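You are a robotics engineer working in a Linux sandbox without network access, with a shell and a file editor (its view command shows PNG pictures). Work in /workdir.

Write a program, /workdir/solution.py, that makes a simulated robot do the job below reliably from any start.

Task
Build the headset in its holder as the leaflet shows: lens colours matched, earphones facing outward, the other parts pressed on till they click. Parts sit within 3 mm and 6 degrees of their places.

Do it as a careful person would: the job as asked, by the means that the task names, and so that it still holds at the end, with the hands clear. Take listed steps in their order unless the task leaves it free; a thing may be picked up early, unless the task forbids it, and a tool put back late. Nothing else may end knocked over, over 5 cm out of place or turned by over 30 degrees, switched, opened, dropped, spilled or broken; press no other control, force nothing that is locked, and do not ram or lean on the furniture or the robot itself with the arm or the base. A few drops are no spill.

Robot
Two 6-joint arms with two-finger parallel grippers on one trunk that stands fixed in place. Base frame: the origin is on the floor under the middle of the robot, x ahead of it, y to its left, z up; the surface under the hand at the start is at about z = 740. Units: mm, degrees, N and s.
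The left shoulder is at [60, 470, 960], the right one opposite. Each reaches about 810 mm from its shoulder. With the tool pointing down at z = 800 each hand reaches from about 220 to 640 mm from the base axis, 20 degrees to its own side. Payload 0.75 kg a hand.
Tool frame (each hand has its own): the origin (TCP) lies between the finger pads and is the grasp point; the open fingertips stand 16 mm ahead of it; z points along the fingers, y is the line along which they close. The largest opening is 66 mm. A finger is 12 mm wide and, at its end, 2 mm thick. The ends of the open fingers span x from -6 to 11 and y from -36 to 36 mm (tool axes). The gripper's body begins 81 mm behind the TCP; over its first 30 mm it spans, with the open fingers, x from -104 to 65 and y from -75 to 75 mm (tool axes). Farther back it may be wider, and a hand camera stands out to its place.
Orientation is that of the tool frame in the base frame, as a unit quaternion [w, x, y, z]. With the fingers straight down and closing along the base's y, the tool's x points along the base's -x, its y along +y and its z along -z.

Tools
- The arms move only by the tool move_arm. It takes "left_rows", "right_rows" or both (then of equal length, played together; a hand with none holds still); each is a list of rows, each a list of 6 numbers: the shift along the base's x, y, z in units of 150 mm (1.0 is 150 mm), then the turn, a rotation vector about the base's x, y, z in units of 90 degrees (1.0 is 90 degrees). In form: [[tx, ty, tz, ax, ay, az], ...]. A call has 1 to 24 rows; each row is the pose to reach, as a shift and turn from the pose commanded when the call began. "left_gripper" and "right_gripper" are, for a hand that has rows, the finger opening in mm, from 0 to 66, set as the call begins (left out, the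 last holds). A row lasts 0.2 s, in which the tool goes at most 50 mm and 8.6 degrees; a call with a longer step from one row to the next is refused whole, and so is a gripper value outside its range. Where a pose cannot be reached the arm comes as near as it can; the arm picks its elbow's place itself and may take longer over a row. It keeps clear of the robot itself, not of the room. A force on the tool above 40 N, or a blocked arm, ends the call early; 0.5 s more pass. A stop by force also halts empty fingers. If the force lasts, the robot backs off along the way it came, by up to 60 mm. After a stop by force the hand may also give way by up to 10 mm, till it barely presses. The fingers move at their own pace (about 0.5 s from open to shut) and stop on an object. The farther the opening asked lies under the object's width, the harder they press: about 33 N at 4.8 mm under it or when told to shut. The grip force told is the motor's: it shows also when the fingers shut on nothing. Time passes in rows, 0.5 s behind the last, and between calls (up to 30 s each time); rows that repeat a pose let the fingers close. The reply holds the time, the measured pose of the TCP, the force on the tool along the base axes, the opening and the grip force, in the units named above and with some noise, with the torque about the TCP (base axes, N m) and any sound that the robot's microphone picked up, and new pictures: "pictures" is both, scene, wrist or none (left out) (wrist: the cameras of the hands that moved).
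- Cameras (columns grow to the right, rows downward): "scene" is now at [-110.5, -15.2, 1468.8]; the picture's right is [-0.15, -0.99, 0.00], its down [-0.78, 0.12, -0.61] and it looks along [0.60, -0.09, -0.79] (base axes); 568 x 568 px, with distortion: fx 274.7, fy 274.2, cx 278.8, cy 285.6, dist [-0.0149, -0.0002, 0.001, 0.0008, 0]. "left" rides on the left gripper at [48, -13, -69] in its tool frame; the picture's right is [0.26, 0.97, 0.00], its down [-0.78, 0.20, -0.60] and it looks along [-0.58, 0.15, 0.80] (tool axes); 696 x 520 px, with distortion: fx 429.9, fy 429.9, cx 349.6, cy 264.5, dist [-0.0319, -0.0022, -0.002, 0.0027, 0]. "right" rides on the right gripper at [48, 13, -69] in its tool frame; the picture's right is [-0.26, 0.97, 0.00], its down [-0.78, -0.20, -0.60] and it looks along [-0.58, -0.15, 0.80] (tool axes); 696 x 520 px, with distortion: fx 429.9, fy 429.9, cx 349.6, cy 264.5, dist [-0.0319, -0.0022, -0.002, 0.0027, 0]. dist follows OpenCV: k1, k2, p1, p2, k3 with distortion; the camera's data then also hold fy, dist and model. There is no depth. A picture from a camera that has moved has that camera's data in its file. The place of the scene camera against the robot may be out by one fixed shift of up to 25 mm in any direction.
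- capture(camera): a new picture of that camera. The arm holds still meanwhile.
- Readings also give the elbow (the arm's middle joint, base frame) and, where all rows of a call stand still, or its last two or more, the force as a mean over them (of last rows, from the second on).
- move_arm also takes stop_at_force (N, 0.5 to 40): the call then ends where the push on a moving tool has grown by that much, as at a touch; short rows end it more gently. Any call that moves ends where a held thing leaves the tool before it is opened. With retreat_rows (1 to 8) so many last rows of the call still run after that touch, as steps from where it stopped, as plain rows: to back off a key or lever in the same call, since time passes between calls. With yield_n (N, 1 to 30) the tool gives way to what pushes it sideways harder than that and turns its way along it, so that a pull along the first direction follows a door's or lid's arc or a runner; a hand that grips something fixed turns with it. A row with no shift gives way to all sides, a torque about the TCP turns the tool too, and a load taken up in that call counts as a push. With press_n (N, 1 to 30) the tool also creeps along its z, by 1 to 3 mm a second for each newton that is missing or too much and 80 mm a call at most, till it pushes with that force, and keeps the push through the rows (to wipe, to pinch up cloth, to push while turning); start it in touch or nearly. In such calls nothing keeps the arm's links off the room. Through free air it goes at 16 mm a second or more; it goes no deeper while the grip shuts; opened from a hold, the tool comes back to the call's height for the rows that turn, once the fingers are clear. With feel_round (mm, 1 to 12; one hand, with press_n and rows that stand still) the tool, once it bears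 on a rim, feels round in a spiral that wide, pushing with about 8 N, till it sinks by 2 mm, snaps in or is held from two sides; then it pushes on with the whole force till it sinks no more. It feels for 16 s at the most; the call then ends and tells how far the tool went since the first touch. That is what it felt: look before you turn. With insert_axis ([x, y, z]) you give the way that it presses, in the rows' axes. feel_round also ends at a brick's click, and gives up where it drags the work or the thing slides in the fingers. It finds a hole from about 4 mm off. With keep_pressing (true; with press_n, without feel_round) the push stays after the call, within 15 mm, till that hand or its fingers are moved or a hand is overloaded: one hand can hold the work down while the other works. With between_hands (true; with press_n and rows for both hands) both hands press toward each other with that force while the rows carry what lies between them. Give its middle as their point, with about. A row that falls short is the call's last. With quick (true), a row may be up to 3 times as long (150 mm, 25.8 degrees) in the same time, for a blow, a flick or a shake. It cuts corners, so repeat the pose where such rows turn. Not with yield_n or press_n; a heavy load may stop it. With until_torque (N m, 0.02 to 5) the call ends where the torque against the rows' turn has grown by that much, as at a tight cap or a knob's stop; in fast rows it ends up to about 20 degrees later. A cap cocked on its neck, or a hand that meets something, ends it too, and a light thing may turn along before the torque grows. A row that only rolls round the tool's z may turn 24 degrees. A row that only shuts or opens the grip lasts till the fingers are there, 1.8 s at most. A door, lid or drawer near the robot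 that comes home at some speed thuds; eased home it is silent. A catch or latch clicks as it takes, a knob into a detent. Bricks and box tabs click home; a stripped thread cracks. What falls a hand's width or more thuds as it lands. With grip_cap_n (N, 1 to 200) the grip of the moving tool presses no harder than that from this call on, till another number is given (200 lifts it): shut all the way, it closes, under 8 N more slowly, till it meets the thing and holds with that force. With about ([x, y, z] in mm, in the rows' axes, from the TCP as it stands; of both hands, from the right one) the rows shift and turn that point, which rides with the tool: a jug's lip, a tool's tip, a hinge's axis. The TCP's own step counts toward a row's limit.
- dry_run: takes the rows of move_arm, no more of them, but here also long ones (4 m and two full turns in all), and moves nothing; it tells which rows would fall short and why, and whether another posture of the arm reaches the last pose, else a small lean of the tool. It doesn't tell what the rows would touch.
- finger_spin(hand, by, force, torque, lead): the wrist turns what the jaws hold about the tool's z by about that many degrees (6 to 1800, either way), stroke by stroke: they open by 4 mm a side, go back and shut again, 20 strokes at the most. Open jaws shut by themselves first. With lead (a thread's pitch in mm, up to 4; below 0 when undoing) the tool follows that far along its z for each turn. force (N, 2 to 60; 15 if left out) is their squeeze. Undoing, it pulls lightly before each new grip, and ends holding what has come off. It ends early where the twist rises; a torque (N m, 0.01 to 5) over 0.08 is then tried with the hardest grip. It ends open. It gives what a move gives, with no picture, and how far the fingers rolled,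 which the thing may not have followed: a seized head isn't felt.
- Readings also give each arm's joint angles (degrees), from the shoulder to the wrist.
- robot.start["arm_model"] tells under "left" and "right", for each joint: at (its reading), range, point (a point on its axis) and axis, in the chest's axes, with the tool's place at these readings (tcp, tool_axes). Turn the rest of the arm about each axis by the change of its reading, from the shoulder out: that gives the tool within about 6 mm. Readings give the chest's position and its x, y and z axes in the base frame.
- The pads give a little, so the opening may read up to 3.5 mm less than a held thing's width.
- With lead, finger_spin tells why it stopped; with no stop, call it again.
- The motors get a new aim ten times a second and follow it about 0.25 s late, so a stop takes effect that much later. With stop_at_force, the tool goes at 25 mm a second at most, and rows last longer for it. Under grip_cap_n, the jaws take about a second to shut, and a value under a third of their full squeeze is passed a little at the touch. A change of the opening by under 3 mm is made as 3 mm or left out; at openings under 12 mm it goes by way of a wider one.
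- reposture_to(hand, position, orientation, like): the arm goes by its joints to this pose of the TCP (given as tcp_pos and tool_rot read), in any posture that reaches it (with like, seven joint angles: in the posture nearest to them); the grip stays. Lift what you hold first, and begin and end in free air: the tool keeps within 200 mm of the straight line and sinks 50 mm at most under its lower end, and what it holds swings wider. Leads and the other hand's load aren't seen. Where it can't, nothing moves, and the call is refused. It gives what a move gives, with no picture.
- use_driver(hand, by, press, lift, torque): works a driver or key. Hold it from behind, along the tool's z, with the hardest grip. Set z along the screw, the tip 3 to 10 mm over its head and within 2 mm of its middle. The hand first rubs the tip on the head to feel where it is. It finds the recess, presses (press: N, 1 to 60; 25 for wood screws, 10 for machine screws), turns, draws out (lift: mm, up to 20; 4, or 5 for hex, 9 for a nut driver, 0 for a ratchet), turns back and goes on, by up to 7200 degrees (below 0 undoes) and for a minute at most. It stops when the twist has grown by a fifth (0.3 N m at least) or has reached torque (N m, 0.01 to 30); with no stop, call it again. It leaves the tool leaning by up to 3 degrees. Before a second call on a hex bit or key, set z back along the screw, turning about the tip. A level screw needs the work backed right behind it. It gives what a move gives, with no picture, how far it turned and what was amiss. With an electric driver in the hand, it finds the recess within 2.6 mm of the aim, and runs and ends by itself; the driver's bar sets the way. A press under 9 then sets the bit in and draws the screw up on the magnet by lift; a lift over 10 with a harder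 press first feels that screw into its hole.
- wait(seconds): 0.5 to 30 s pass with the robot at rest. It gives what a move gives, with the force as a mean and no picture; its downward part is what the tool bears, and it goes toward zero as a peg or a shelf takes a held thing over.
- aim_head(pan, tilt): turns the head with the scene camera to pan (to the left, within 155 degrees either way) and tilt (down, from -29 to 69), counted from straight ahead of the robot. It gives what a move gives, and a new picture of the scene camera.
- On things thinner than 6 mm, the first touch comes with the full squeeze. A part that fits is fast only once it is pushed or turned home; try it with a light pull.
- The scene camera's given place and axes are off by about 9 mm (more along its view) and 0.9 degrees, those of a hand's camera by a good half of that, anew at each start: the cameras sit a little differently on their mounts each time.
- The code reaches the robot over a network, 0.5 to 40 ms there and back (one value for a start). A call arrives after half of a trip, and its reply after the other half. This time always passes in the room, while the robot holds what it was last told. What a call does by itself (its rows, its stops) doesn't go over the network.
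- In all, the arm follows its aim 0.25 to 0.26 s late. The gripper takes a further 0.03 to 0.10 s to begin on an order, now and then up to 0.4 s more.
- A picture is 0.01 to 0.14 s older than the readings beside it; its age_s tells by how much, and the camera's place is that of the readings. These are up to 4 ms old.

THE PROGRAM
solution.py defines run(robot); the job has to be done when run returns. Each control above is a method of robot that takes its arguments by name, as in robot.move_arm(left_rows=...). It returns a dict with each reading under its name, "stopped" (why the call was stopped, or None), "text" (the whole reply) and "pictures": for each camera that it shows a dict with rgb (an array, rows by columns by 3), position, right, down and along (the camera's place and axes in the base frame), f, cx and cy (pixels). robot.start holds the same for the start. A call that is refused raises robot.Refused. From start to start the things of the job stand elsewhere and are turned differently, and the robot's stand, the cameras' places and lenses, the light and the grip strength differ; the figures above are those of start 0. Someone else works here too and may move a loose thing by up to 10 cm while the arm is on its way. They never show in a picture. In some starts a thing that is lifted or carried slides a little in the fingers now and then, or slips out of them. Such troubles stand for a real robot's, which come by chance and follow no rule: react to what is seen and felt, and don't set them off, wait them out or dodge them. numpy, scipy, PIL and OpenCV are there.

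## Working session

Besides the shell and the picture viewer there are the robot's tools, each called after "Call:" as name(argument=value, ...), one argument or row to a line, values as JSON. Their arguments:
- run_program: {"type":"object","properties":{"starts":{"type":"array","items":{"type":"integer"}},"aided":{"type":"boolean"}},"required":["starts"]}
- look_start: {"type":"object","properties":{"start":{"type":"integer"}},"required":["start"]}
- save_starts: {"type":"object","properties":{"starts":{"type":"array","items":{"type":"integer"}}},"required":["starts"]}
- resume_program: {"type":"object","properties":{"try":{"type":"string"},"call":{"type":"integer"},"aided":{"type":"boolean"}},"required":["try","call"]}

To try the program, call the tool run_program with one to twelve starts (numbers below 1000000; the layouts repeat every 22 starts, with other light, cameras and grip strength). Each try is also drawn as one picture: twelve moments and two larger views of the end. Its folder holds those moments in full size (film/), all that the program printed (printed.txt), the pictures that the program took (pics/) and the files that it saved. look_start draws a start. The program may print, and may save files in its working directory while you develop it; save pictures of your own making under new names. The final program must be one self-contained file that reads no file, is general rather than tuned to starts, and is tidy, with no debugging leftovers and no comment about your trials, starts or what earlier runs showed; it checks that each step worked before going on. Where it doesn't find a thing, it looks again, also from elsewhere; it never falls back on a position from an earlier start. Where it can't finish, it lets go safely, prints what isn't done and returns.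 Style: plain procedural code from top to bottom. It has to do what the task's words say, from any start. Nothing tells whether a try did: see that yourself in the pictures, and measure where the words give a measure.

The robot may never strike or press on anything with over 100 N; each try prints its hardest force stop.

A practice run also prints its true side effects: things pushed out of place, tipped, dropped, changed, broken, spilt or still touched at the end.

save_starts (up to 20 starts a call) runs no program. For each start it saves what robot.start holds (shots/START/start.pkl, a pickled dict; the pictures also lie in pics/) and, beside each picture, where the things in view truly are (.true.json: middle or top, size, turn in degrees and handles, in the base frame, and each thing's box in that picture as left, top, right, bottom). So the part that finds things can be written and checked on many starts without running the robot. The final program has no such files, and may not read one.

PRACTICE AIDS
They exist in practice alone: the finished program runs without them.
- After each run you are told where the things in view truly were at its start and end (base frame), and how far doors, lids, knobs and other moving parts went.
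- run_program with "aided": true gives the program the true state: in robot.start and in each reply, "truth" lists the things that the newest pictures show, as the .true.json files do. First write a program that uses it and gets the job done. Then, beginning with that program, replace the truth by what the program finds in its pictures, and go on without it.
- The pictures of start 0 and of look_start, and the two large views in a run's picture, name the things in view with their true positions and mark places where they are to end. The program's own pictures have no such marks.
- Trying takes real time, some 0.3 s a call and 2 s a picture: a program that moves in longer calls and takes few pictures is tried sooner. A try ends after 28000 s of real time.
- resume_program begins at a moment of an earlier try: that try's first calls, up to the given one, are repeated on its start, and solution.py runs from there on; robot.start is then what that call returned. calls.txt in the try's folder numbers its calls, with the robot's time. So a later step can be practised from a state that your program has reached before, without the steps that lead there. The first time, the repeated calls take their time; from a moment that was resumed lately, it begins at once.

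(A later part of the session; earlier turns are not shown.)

```bash
cd /workdir && ls && cat build.py && wc -l src/*.py && diff -r src src_v13 && echo same
```

```text
RUNS
an1.py
an10.py
an2.py
an3.py
an4.py
an5.py
an6.py
an7.py
an8.py
an9.py
arm1.pkl
arm_data.py
arm_fit.py
arm_fit2.py
ba.py
body.pkl
build.py
clicks.py
core.py
crop.py
cu.pkl
dbg.py
dbg2.py
dev.py
dv.py
e1.py
e10.py
e11.py
e12.py
e13.py
e14.py
e15.py
e16.py
e17.py
e18.py
e19.py
e2.py
e20.py
e3.py
e4.py
e5.py
e6.py
e7.py
e8.py
e9.py
ed.py
finger.pkl
fit_body.py
fit_finger.py
fit_parts.py
hyst.py
lay.py
lib.py
lib0.py
mont.py
odd.py
ov.py
p1.py
p2.py
p3.py
parts.pkl
pics
plot.py
pm.py
real.pkl
refit.py
rf_c2.py
rf_cushion.py
runs
shots
solution.py
src
src_v1
src_v10
src_v11
src_v12
src_v13
src_v2
src_v3
src_v4
src_v5
src_v6
src_v7
src_v8
src_v9
start0
stiff.py
summ.py
t_186.py
t_209.py
t_238.py
t_aim.py
t_beside.py
t_c2.py
t_cal.py
t_cal2.py
t_calls.py
t_catch.py
t_click.py
t_col.py
t_conf.py
t_cu.py
t_cu2.py
t_d2.py
t_det.py
t_dial.py
t_drift.py
t_dry.py
t_edge.py
t_f2.py
t_f3.py
t_fb.py
t_feat.py
t_find.py
t_hand.py
t_hard.py
t_hard2.py
t_keep.py
t_lay.py
t_lay2.py
t_leaf.py
t_miss.py
t_miss2.py
t_n8.py
t_n9.py
t_nb.py
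t_nb2.py
t_nb3.py
t_nb4.py
t_nose.py
t_obs.py
t_plan.py
t_poke.py
t_pol.py
t_press.py
t_rake.py
t_rake2.py
t_real.py
t_reg.py
t_risk.py
t_sd.py
t_spot.py
t_spot2.py
t_strap.py
t_sum.py
t_surv.py
t_susp.py
t_syn.py
t_syn2.py
t_twin.py
t_way.py
t_ways.py
t_yaw.py
v
import glob,sys,os
src='\n\n'.join(open(f).read() for f in sorted(glob.glob('/workdir/src/[0-9]*.py')))
if open('/workdir/lib.py').read()!=src:
    open(f'/workdir/lib{os.getpid()}.tmp','w').write(src); os.replace(f'/workdir/lib{os.getpid()}.tmp','/workdir/lib.py')
if __name__=='__main__' and len(sys.argv)>1:
    open('/workdir/solution.py','w').write(src+''.join('\n\n'+open(f).read() for f in sys.argv[1:] if f!='final'))
   281 src/1core.py
   156 src/2models.py
    68 src/3arm.py
   241 src/4belief.py
   192 src/5find.py
   235 src/6plan.py
   194 src/7move.py
   122 src/80survey.py
    99 src/81take.py
   209 src/90fit.py
    84 src/91rake.py
   138 src/92run.py
  2019 total
same
```

```bash
cd /workdir && python3 build.py final && python3 -c "import ast;ast.parse(open('solution.py').read());print('ok')" && wc solution.py && grep -n -i -E "open\(|pickle|truth|spy|debug|trial|start [0-9]|imwrite|\.save" solution.py; sed -n 1,440p solution.py
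```

```text
ok
  2041  13655 103408 solution.py
"""Builds the headset in its holder, part by part in the leaflet's order.

Neither the arms' readings nor the cameras' mounts are exact. So one Kalman filter keeps the poses of the arms, the cameras and
all things, and corrects them by fitting solid models to the edges in every picture. Each part is taken in a grasp that also
suits its place (with a stop on the table where none does), slid into its place, and pressed until it is heard to click.
When a step goes wrong, the hands are freed, the part is looked for anew and the step is tried again.

Units are mm, degrees and N. A pose is a 4 x 4 matrix; a nudge is a shift and a rotation vector in six numbers.
"""

import contextlib
import copy
import functools
import itertools

import cv2
import numpy as np
from scipy.spatial import ConvexHull, cKDTree
from scipy.spatial.transform import Rotation

# ---------------------------------------------------------------- poses


def pose(p=(0, 0, 0), rot=None):
    T = np.eye(4)
    T[:3, 3] = p
    if rot is not None:
        T[:3, :3] = rot
    return T


def turn(axis, degrees):
    """A pose that only turns about x, y or z."""
    i, j = {"x": (1, 2), "y": (2, 0), "z": (0, 1)}[axis]
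    c, s = np.cos(np.radians(degrees)), np.sin(np.radians(degrees))
    T = np.eye(4)
    T[i, i], T[i, j], T[j, i], T[j, j] = c, -s, s, c
    return T


def inv(T):
    return pose(-T[:3, :3].T @ T[:3, 3], T[:3, :3].T)


def apply(T, points):
    return np.asarray(points, float) @ T[:3, :3].T + T[:3, 3]


def nudged(T, d):
    """T shifted by d[:3] (mm) and turned about its own origin by the rotation vector d[3:] (degrees)."""
    return pose(T[:3, 3] + d[:3], cv2.Rodrigues(np.radians(np.asarray(d[3:], float)))[0] @ T[:3, :3])


def between(A, B):
    """The nudge that takes pose A to pose B."""
    return np.r_[B[:3, 3] - A[:3, 3], Rotation.from_matrix(B[:3, :3] @ A[:3, :3].T).as_rotvec(degrees=True)]


def norm(v):
    return np.linalg.norm(v, axis=-1)


def first(entry):
    return entry[0]


# ---------------------------------------------------------------- solid models


def box(x0, x1, y0, y1, z0, z1):
    return np.array([(x, y, z) for x in (x0, x1) for y in (y0, y1) for z in (z0, z1)], float)


def slab(half_x, half_y, z0, z1, x=0.0, y=0.0):
    return box(x - half_x, x + half_x, y - half_y, y + half_y, z0, z1)


def drum(*levels, y=0.0, sides=32):
    """Points of a round solid, from (radius, z) levels."""
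    a = np.arange(sides) * 2 * np.pi / sides
    return np.array([(r * np.cos(t), y + r * np.sin(t), z) for r, z in levels for t in a])


def rounded(half_x, half_y, radius, *levels):
    """Points of a slab with round corners, from (inset, z) levels."""
    return np.array([(sx * (half_x - radius + (radius - inset) * np.cos(t)), sy * (half_y - radius + (radius - inset) * np.sin(t)), z)
                     for inset, z in levels for sx in (-1, 1) for sy in (-1, 1) for t in np.radians([0, 22.5, 45, 67.5, 90])])


def hull(points):
    """Planes (outward normal, offset) and edges (two ends, two face normals) of a convex body."""
    h = ConvexHull(points)
    normal = h.equations[:, :3]
    edges = [(*points[np.delete(h.simplices[i], k)], normal[i], normal[j])
             for i in range(len(normal)) for k, j in enumerate(h.neighbors[i]) if j > i and normal[i] @ normal[j] < 0.9999]
    distinct = np.unique(h.equations.round(3) + 0.0, axis=0, return_index=True)[1]
    return h.equations[distinct], np.array(edges)


def shape(*solids):
    """A model made of (colour, points) or (colour, points, points of a hole through it) convex solids."""
    made, edges = [], []
    for colour, points, *hole in solids:
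        planes, own = hull(points)
        edges.append(own)
        made.append({"colour": np.array(colour, float), "points": points, "planes": planes, "hole": None})
        if hole:
            walls, own = hull(hole[0])
            made[-1]["hole"] = walls[norm(walls[:, None] - planes).min(1) > 0.01]
            edges.append(own)
    return {"solids": made, "edges": np.concatenate(edges), "points": np.vstack([s["points"] for s in made])}


# ---------------------------------------------------------------- pictures

CHANNELS = np.array([[0.33, 0.34, 0.33], [0.8, 0, -0.8], [-0.6, 1.2, -0.6]], np.float32)
WOOD = np.array([185.0, 155.0, 95.0])
PROFILE = np.exp(-0.5 * (np.arange(-4, 5) / 3.0) ** 2)


def prepare(picture):
    """A picture freed of distortion, in brightness and two colour-difference channels."""
    K = np.array([[picture["f"], 0, picture["cx"]], [0, picture["fy"], picture["cy"]], [0, 0, 1]])
    height, width = picture["rgb"].shape[:2]
    maps = cv2.initUndistortRectifyMap(K, np.array(picture["dist"], float), None, K, (width, height), cv2.CV_32FC1)
    rgb = cv2.remap(picture["rgb"].astype(np.float32), *maps, cv2.INTER_LINEAR, borderMode=cv2.BORDER_REPLICATE)
    told = pose(picture["position"], Rotation.from_matrix(np.c_[picture["right"], picture["down"], picture["along"]]).as_matrix())
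    return {"rgb": rgb, "ycc": cv2.GaussianBlur(rgb @ CHANNELS.T, (0, 0), 0.7), "f": K[[0, 1], [0, 1]], "c": K[:2, 2],
            "size": np.array([width, height]), "told": told}


def project(view, points):
    return points[..., :2] / np.maximum(points[..., 2:], 1e-3) * view["f"] + view["c"]


def rays(view, pixels):
    return np.concatenate([(pixels - view["c"]) / view["f"], np.ones(pixels.shape[:-1] + (1,))], -1)


def sample(image, pixels):
    """An image's values at rows of pixels."""
    if not pixels.size:
        return np.zeros(pixels.shape[:2] + image.shape[2:], np.float32)
    return cv2.remap(image, pixels.astype(np.float32), None, cv2.INTER_LINEAR, borderMode=cv2.BORDER_REPLICATE)


def crossing(planes, origin, directions):
    """Depths at which rays enter and leave a convex body, and the faces there."""
    along = directions @ planes[:, :3].T
    depth = -(planes[:, :3] @ origin + planes[:, 3]) / np.where(np.abs(along) < 1e-9, 1e-9, along)
    entering, leaving = np.where(along <= -1e-9, depth, -np.inf), np.where(along > -1e-9, depth, np.inf)
    return entering.max(1), leaving.min(1), entering.argmax(1), leaving.argmin(1)


def cast(view, scene, up, pixels):
    """Depth, index in the scene and expected colour at some pixels; the scene lists (model, pose in the camera)."""
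    directions = rays(view, pixels)
    depth, owner, colour = np.full(len(pixels), 1e4), np.full(len(pixels), -1), np.tile(WOOD, (len(pixels), 1))
    for index, (model, T) in enumerate(scene):
        origin, own_up = inv(T)[:3, 3], up @ T[:3, :3]
        near = covered(view, apply(T, model["points"]), pixels, np.arange(len(pixels)))
        for solid in model["solids"] if len(near) else ():
            at = covered(view, apply(T, solid["points"]), pixels, near)
            if not len(at):
                continue
            d = directions[at] @ T[:3, :3]
            enter, leave, face, _ = crossing(solid["planes"], origin, d)
            light = 0.72 + 0.28 * (solid["planes"][face, :3] @ own_up)
            if solid["hole"] is not None:
                hole_in, hole_out, _, face = crossing(solid["hole"], origin, d)
                hollow = (hole_in <= enter) & (enter < hole_out)
                enter = np.where(hollow, hole_out, enter)
                light = np.where(hollow, 0.55 - 0.2 * (solid["hole"][face, :3] @ own_up), light)
            hit = (enter < leave) & (enter > 1) & (enter < depth[at])
            depth[at[hit]], owner[at[hit]], colour[at[hit]] = enter[hit], index, light[hit, None] * solid["colour"]
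    return depth, owner, colour


def covered(view, points, pixels, among):
    """Those of the pixels that lie in the box round the picture of some points."""
    if points[:, 2].max() < 1:
        return among[:0]
    if points[:, 2].min() < 1:
        return among
    corners, p = project(view, points), pixels[among]
    low, high = corners.min(0), corners.max(0)
    return among[(p[:, 0] >= low[0]) & (p[:, 0] <= high[0]) & (p[:, 1] >= low[1]) & (p[:, 1] <= high[1])]


def outline(view, scene, up, wanted, spacing=7.0):
    """Points on the visible edges of the wanted scene members, each with the colour steps expected across it."""
    found = []
    for index in wanted:
        model, T = scene[index]
        a, b, n1, n2 = model["edges"].transpose(1, 0, 2)
        sight = a - inv(T)[:3, 3]
        shown = ((n1 * n2).sum(1) < 0.75) | ((n1 * sight).sum(1) * (n2 * sight).sum(1) < 0)
        a, b = a[shown], b[shown]
        distance = np.maximum(np.minimum(apply(T, a)[:, 2], apply(T, b)[:, 2]), 50)
        ends = np.cumsum(norm(b - a) * view["f"][0] / distance / spacing)
        marks = np.arange(0.5, ends[-1])
        edge = np.searchsorted(ends, marks)
        starts = np.r_[0, ends[:-1]]
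        points = a[edge] + (b - a)[edge] * ((marks - starts[edge]) / (ends - starts)[edge])[:, None]
        seen = apply(T, points)
        pixels = project(view, seen)
        step = project(view, seen + ((b - a) / norm(b - a)[:, None])[edge] @ T[:3, :3].T * 0.1) - pixels
        inside = (pixels > 8).all(1) & (pixels < view["size"] - 9).all(1)
        good = inside & (seen[:, 2] > 15) & (norm(step) * seen[:, 2] > 0.03 * view["f"][0])
        normal = step[:, ::-1] * [1, -1] / (norm(step)[:, None] + 1e-9)
        found.append(np.c_[np.full(len(points), index), points, pixels, normal, seen[:, 2]][good])
    found = np.vstack(found)
    found = found[cast(view, scene, up, found[:, 4:6])[0] > found[:, 8] - 0.7]
    across = found[:, None, 4:6] + found[:, None, 6:8] * np.arange(-4.5, 5)[:, None]
    depth, owner, colour = cast(view, scene, up, across.reshape(-1, 2))
    behind = sample(view["ycc"], found[:, None, 4:6] + found[:, None, 6:8] * np.repeat([-7, 7], 5)[:, None])
    colour = np.where(owner.reshape(-1, 10, 1) < 0, behind, colour.reshape(-1, 10, 3) @ CHANNELS.T)
    steps = np.diff(colour, axis=1)
    hidden = ((owner.reshape(-1, 10) != found[:, :1]) & (depth.reshape(-1, 10) < found[:, 8:] - 3)).any(1)
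    keep = (norm(steps[:, 4]) > 7) & (norm(steps[:, 4]) > 0.3 * norm(steps).max(1)) & ~hidden
    found, steps, colour, owner = found[keep], steps[keep], colour[keep], owner.reshape(-1, 10)[keep]
    # Between two colours of like brightness, the light decides which is the darker: there brightness counts for little,
    # but before a background of about the same hue it is all there is, and a step either way will do.
    contrast, hue_step = np.abs(np.log(colour[:, 5, 0] / colour[:, 4, 0])), norm(steps[:, 4, 1:])
    either_way = (owner[:, 4:6] < 0).any(1) & (contrast < 0.5) & (hue_step < 45)
    steps[either_way] = np.outer(np.arange(9) == 4, [25, 0, 0])
    gain = np.ones((len(found), 3))
    gain[:, 0] = np.where(either_way, 1, np.clip(np.maximum(contrast / 0.8, 1.5 - hue_step / 30), 0.25, 1))
    blur = np.exp(-0.5 * ((np.arange(9)[:, None] - np.arange(9)) / 1.15) ** 2) / 2.88
    return {"owner": found[:, 0].astype(int), "points": found[:, 1:4], "pixels": found[:, 4:6], "normal": found[:, 6:8], "gain": gain,
            "either way": either_way, "steps": np.einsum("jk,nkc->njc", blur, steps) * PROFILE[:, None] * gain[:, None]}


def edge_matches(view, edges, reach):
    """For each outline point the three best shifts along its normal (pixels), and how alike the picture is there."""
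    tangent = edges["normal"][:, ::-1] * [1, -1]
    line = edges["pixels"][:, None] + edges["normal"][:, None] * np.arange(-reach - 5.5, reach + 6)[:, None]
    colour = sum(sample(view["ycc"], line + tangent[:, None] * k) for k in (-2, 0, 2)) / 3 * edges["gain"][:, None]
    windows = np.lib.stride_tricks.sliding_window_view(np.diff(colour, axis=1), 9, axis=1) * PROFILE
    expected = np.sqrt((edges["steps"] ** 2).sum((1, 2)))[:, None]
    response = np.einsum("nsck,nkc->ns", windows, edges["steps"]) / expected
    response = np.where(edges["either way"][:, None], np.abs(response), response)
    alike = response / np.sqrt((windows ** 2).sum((2, 3)) + (0.2 * expected) ** 2 + 2)
    left, middle, right = response[:, :-2], response[:, 1:-1], response[:, 2:]
    peak = np.where((middle > left) & (middle >= right), np.maximum(alike[:, 1:-1], 0), 0)
    shift = np.arange(-reach, reach + 1) + np.clip(0.5 * (right - left) / np.maximum(2 * middle - left - right, 1e-6), -1, 1)
    best = np.argsort(-peak, axis=1)[:, :3]
    return np.take_along_axis(shift, best, 1), np.take_along_axis(peak, best, 1)


def pull(shifts, alike, predicted, spread):
    """The shift that each point asks for, given the predicted one, and the trust in it."""
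    weight = alike ** 3 * np.exp(-0.5 * ((shifts - predicted[:, None]) / spread) ** 2)
    total = weight.sum(1)
    return (weight * shifts).sum(1) / (total + 1e-9), total / (total + 0.12)


def pixel_slopes(view, T, points, normal):
    """Change of each point's place along its normal (pixels) with a nudge of its model's pose in the camera."""
    seen = apply(T, points)
    g = normal * view["f"] / seen[:, 2:]
    g = np.c_[g, -(g * seen[:, :2]).sum(1) / seen[:, 2]]
    return np.c_[g, np.radians(np.cross(seen - T[:3, 3], g))]


def best_shift(view, edges, reach, stride=2):
    """The shift of a whole outline (pixels) at which the picture is most like it, and how alike."""
    if stride not in view:
        smooth = cv2.GaussianBlur(view["ycc"], (0, 0), 0.8 * stride)[::stride, ::stride]
        slope = np.concatenate([np.gradient(smooth, axis=1), np.gradient(smooth, axis=0)], 2)
        view[stride] = slope / np.sqrt((slope ** 2).sum(2, keepdims=True) + 6.0 ** 2)
    n = int(reach / stride)
    step = edges["steps"][:, 2:7].sum(1)
    step /= np.sqrt((step ** 2).sum(1, keepdims=True) + 12.0 ** 2)
    wanted = np.c_[step * edges["normal"][:, :1], step * edges["normal"][:, 1:]].astype(np.float32)
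    corner = np.round(edges["pixels"] / stride).astype(int)
    low, high = corner.min(0), corner.max(0) + 1
    field = np.pad(view[stride], ((n, n + 1), (n, n + 1), (0, 0)))[low[1]:high[1] + 2 * n, low[0]:high[0] + 2 * n]
    score = sum(field[y:y + 2 * n + 1, x:x + 2 * n + 1] @ w for (x, y), w in zip(corner - low, wanted)) / norm(wanted).sum()
    y, x = np.unravel_index(score.argmax(), score.shape)
    return np.array([x - n, y - n], float) * stride, score[y, x]


# ---------------------------------------------------------------- the things (mm, origin under the middle)

TABLE = 740.0
WHITE, GREY, DARK, BLACK = (205, 203, 197), (112, 110, 110), (50, 48, 47), (36, 34, 33)
BLUE, ORANGE, TEAL, FINGER_BLACK = (45, 75, 135), (205, 95, 22), (55, 85, 110), (11, 11, 11)
X, Y, Z = np.eye(3)
SLOTS = {"left strap arm": -80, "right strap arm": -20}


def body_model():
    solids = [(WHITE, rounded(51, 98.1, 12, (0, 8), (0, 43.6), (0.45, 44.65), (1.5, 45.1))),
              (DARK, rounded(45.1, 73, 6.3, (0, 44), (0, 47.6))),
              (WHITE, slab(48.6, 77.2, 45.1, 52.3), slab(46.5, 74.5, 45.1, 52.3)),
              ((80, 80, 82), slab(9.1, 13.15, 47.6, 53.3, x=-34), slab(7.5, 11.5, 47.6, 53.3, x=-34))]
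    for side, colour in ((1, BLUE), (-1, ORANGE)):
        solids.append((colour, *(drum((r, 47.6), (r, 54.35), y=32 * side) + 3 * X for r in (23.9, 21.5))))
        solids.append((WHITE, slab(15.25, 6.3, 45.1, 65.1, y=87.1 * side), slab(12.5, 3.5, 45.1, 65.1, y=87.1 * side)))
    return shape(*solids)


def holder_model():
    slots = [(TEAL, slab(7.9, 16.7, 3.3, 20.9, x, -178), slab(3.5, 12.5, 3.3, 20.9, x, -178)) for x in SLOTS.values()]
    return shape((TEAL, slab(62, 109, 0, 22.2), slab(51.8, 99.1, 0, 22.2)), (TEAL, slab(62.85, 109.9, 0, 7.1)),
                 (TEAL, slab(50, 22, 0, 3.3, -50, -178)), *slots)


def barrel_model(colour):
    return shape((BLACK, drum((20.9, 0), (20.9, 20))), (colour, drum((21, 7.8), (21, 17.2))),
                 (DARK, drum((18.15, 20), (18.15, 25.3))), ((32, 37, 50), drum((14.6, 24.3), (14.6, 25.4))))


def ring_model(colour):
    return shape((colour, drum((23.07, 0), (23.07, 10.1)), drum((19.3, 0), (19.3, 10.1))))


def cushion_model(squash=np.eye(4)):
    walls = [(73.8, 5.9, 0, 40), (5.9, 45.9, -67.9, 0), (5.9, 45.9, 67.9, 0), (25.8, 5.9, -48, -40), (25.8, 5.9, 48, -40)]
    pads = [rounded(a, b, 5, (1, 24.8), (0, 27.8), (0, 32.6), (1.3, 35.5), (4.2, 36.8)) + [x, y, 0] for a, b, x, y in walls]
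    return shape(*[(BLACK, apply(squash, slab(a, b, 0, 24.8, x, y))) for a, b, x, y in walls],
                 *[((62, 61, 62), apply(squash, pad)) for pad in pads])


def band_model():
    def arc(wide, high, half, angles):
        return np.array([(wide * np.cos(t), y, 19.8 + high * np.sin(t)) for t in np.radians(angles) for y in (-half, half)])

    whole, pad = np.linspace(0, 180, 25), np.linspace(30.5, 149.5, 9)
    return shape(*[(WHITE, slab(6.3, 15.1, 0, 20.7, x), slab(3.5, 12.5, 0, 16, x)) for x in (-87.1, 87.1)],
                 (WHITE, arc(92, 46.1, 14.75, whole), arc(84.3, 39, 14.75, whole)),
                 *[((58, 56, 56), np.vstack([arc(84.3, 39, 19.2, pad[k:k + 2]), arc(76.2, 29.7, 19.2, pad[k:k + 2])])) for k in range(8)],
                 (WHITE, rounded(39, 22.5, 4, (3.9, 58), (2, 58.5), (0.5, 60), (0, 62), (0, 73.8), (0.5, 75.8), (2, 77.3), (3.9, 77.8))),
                 (GREY, drum((4.9, 77.8), (4.9, 85.8), sides=12)))


def finger_solids():
    tip = [(x, y, 15.4) for x in (-0.46, 9.53) for y in (-0.34, 0.93)]
    wedge = np.array(tip + [(x, y, -38.8) for x in (-19.6, 20.6) for y in (4.8, 24)])
    knuckle = [(18.8 + 9.4 * np.cos(t), -49.4 + 9.4 * np.sin(t)) for t in np.radians(np.arange(-30, 130, 15))]
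    root = knuckle + [(-15.8, -28), (-24, -50), (-18, -70), (8.3, -70)]
    return wedge, np.array([(x, 1.13 - 0.0954 * z + y, z) for x, z in root for y in (0, 18.65)])


BODY, HOLDER = body_model(), holder_model()
TABLE_TOP = shape((WOOD, box(-252, 450, -600, 362, -20, -3)))
LEAFLET_LEAN = turn("y", 30)
LEAFLET = shape(((215, 212, 196), apply(LEAFLET_LEAN, box(0, 4, -210, 210, 2, 306))))
NOSE = shape((GREY, slab(10.85, 6.6, 0, 11.2)), (GREY, np.vstack([slab(10.85, 6.6, 11.2, 11.3), slab(5.55, 6.15, 23.4, 23.5)])))
STRAP = shape(((170, 168, 165), rounded(2.95, 11.9, 1.4, (0, 0), (0, 126.5), (0.4, 127.5), (1.3, 127.9))),
              (GREY, slab(5.8, 14.85, 46, 48.85)))
EARPHONE = shape((BLACK, slab(6.15, 15.05, 0, 35.5), slab(3.6, 12.6, 0, 35.5)),
                 (BLACK, rounded(18, 16.9, 9.35, (0, 6.15), (0, 15.5), (2, 17.5))[:, ::-1] + 17.9 * Z))
DIAL = shape((GREY, drum((16.95, 0), (16.95, 11.75), (16.75, 12.5), (16.2, 13.05), (15.45, 13.25))))
FINGER = finger_solids()
PALM = shape((FINGER_BLACK, box(-22, 28, -75, 75, -111, -72)), (FINGER_BLACK, box(28, 65, -32, 32, -111, -58)),
             (FINGER_BLACK, box(-104, -22, -23, 23, -135, -92)), (FINGER_BLACK, box(-30, 30, -30, 30, -225, -111)))
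FOREARM_MODEL = shape((FINGER_BLACK, box(-30, 30, -35, 35, -300, 25)))
PAD = np.array([4.5, 0, 12.4])


def grasps(*pinches):
    """Tool poses in a part's frame, with widths and costs, from (point, closing axis, width, cost) pinches."""
    poses, rest = [], []
    for point, axis, width, cost in pinches:
        ahead = np.cross(axis, X if abs(axis[2]) > 0.9 else Z)
        for y in (axis, -axis):
            for angle in np.arange(0, 360, 7.5):
                poses.append(pose(point, np.c_[np.cross(y, ahead), y, ahead]) @ turn("y", angle) @ pose(-PAD))
                rest.append((width, cost))
    return np.array(poses), *np.array(rest).T


def round_grasps(width, *heights):
    return grasps(*[(z * Z, turn("z", a)[:3, 0], width, cost) for z, cost in heights for a in range(0, 180, 15)])


def standing(model, T):
    """A pose turned as T, in which a model's lowest point is at height zero."""
    return pose(-(model["points"] @ T[2, :3]).min() * Z, T[:3, :3])


def part(model, goal, turns, held_by, depth, mouth, rests, press):
    """goal: its pose on the body; turns: in how many turns it fits there; depth: how far it goes in;
    mouth: the half sizes of its joint along the body's x and y, below zero where it goes over a peg;
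    rests: the ways it can lie on the table, the usual one first, each with the risk of setting it down so; press: where to push it home."""
    flat = [(turn("z", 360 * k / turns) @ held_by[0]).reshape(-1, 16) for k in range(turns)]
    return {"model": model, "goal": goal, "round": turns > 2, "twins": cKDTree(flat[0]).query(flat)[1],
            "grasps": held_by[0], "widths": held_by[1], "costs": held_by[2], "depth": depth,
            "mouth": np.array(mouth, float), "press": np.array(press, float),
            "rests": [(standing(model, rest), risk) for rest, risk in rests]}


def parts_list():
    """The parts in the leaflet's order."""
    upright, on_side, upside_down, quarter, never = np.eye(4), turn("x", 90), turn("x", 180), turn("z", 90), np.inf
    parts = {"nose guard": part(
        NOSE, pose([-34, 0, 48]) @ quarter, 2,
        grasps((13 * Z, Y, 14, 0), *[((0, y, z), X, 22, 0.5) for y in (-1.5, 1.5) for z in (8, 12)],
               *[((0, y, 12), Z, 24, 1.5) for y in (-1.5, 1.5)]),
        6, (7, 11), [(on_side, 2), (upright, 2), (turn("y", 90), never), (turn("y", 113), never)], [(0, 0, 24)])}
    colours = (("blue", BLUE, 32), ("orange", ORANGE, -32))
    for name, colour, y in colours:
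        parts[f"{name} lens barrel"] = part(barrel_model(colour), pose([3, y, 48]), 24, round_grasps(42, (15, 0)),
                                            7, (21, 21), [(upright, 2), (on_side, 8), (upside_down, never)], [(0, 0, 26)])
    for name, colour, y in colours:
        parts[f"{name} lens ring"] = part(ring_model(colour), pose([3, y, 68]), 24, round_grasps(46, (5.5, 0), (7.5, 0.2)),
                                          6, (-18.5, -18.5), [(upright, 2)], [(21, 0, 11)])
    parts["face cushion"] = part(
        cushion_model(), pose([0, 0, 48]) @ turn("z", -90), 1,
        grasps(*[((x, 40, 24), Y, 12, abs(x) / 60) for x in (-30, 0, 30)], *[((x, y, 24), X, 12, 1) for x in (-68, 68) for y in (-12, 12)],
               *[((x, -40, 24), Y, 12, 1.5) for x in (-40, 40)]),
        5, (46, 74), [(upright, 2), (upside_down, never)], [(-68, 0, 38), (68, 0, 38)])
    sides = (("left", 1), ("right", -1))
    for name, side in sides:
        parts[f"{name} strap arm"] = part(
            STRAP, pose([0, 87 * side, 48]) @ quarter, 2,
            grasps(*[(z * Z, axis, width, z / 150 + cost) for z in (70, 90) for axis, width, cost in ((X, 6, 0), (Y, 24, 0.3))]),
            18, (12, 3), [(turn("y", 92.2), 3), (turn("y", 86.3), never)], [(0, 0, 128)])
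    for name, side in sides:
        parts[f"{name} earphone"] = part(
            EARPHONE, pose([0, 87 * side, 97.5]) @ turn("z", 90 * side), 1,
            grasps(((6, 0, 20), X, 24, 0), ((10, 0, 20), Y, 34, 0.3)),
            78.5, (-12, -3), [(upright, 2), (turn("y", 90), 4), (turn("y", -90), 4), (on_side, 4), (turn("x", -90), 4)], [])
    parts["head band"] = part(
        band_model(), pose([0, 0, 160]) @ quarter, 2,
        grasps(*[((0, y, 63.5), Z, 28.5, 0) for y in (-12, 12)], (66 * Z, Y, 45, 0),
               *[((x, y, 12), X, 12.6, 4) for x in (-87, 87) for y in (-3, 3)]),
        16, (-12, -90), [(turn("x", 83), 2), (upright, 2)], [(16, 0, 78)])
    parts["strap dial"] = part(DIAL, pose([0, 0, 238]), 24, round_grasps(34, (6.5, 0), (8.5, 0.2)),
                               8, (-5, -5), [(upright, 2)], [(0, 0, 14)])
    return parts


PARTS = parts_list()
CLICKING = [name for name, p in PARTS.items() if len(p["press"])]
SMALL = [name for name, p in PARTS.items() if np.ptp(p["model"]["points"], axis=0).max() < 40]
MODELS = {"body": BODY, "holder": HOLDER, "leaflet": LEAFLET, **{name: p["model"] for name, p in PARTS.items()}}
```

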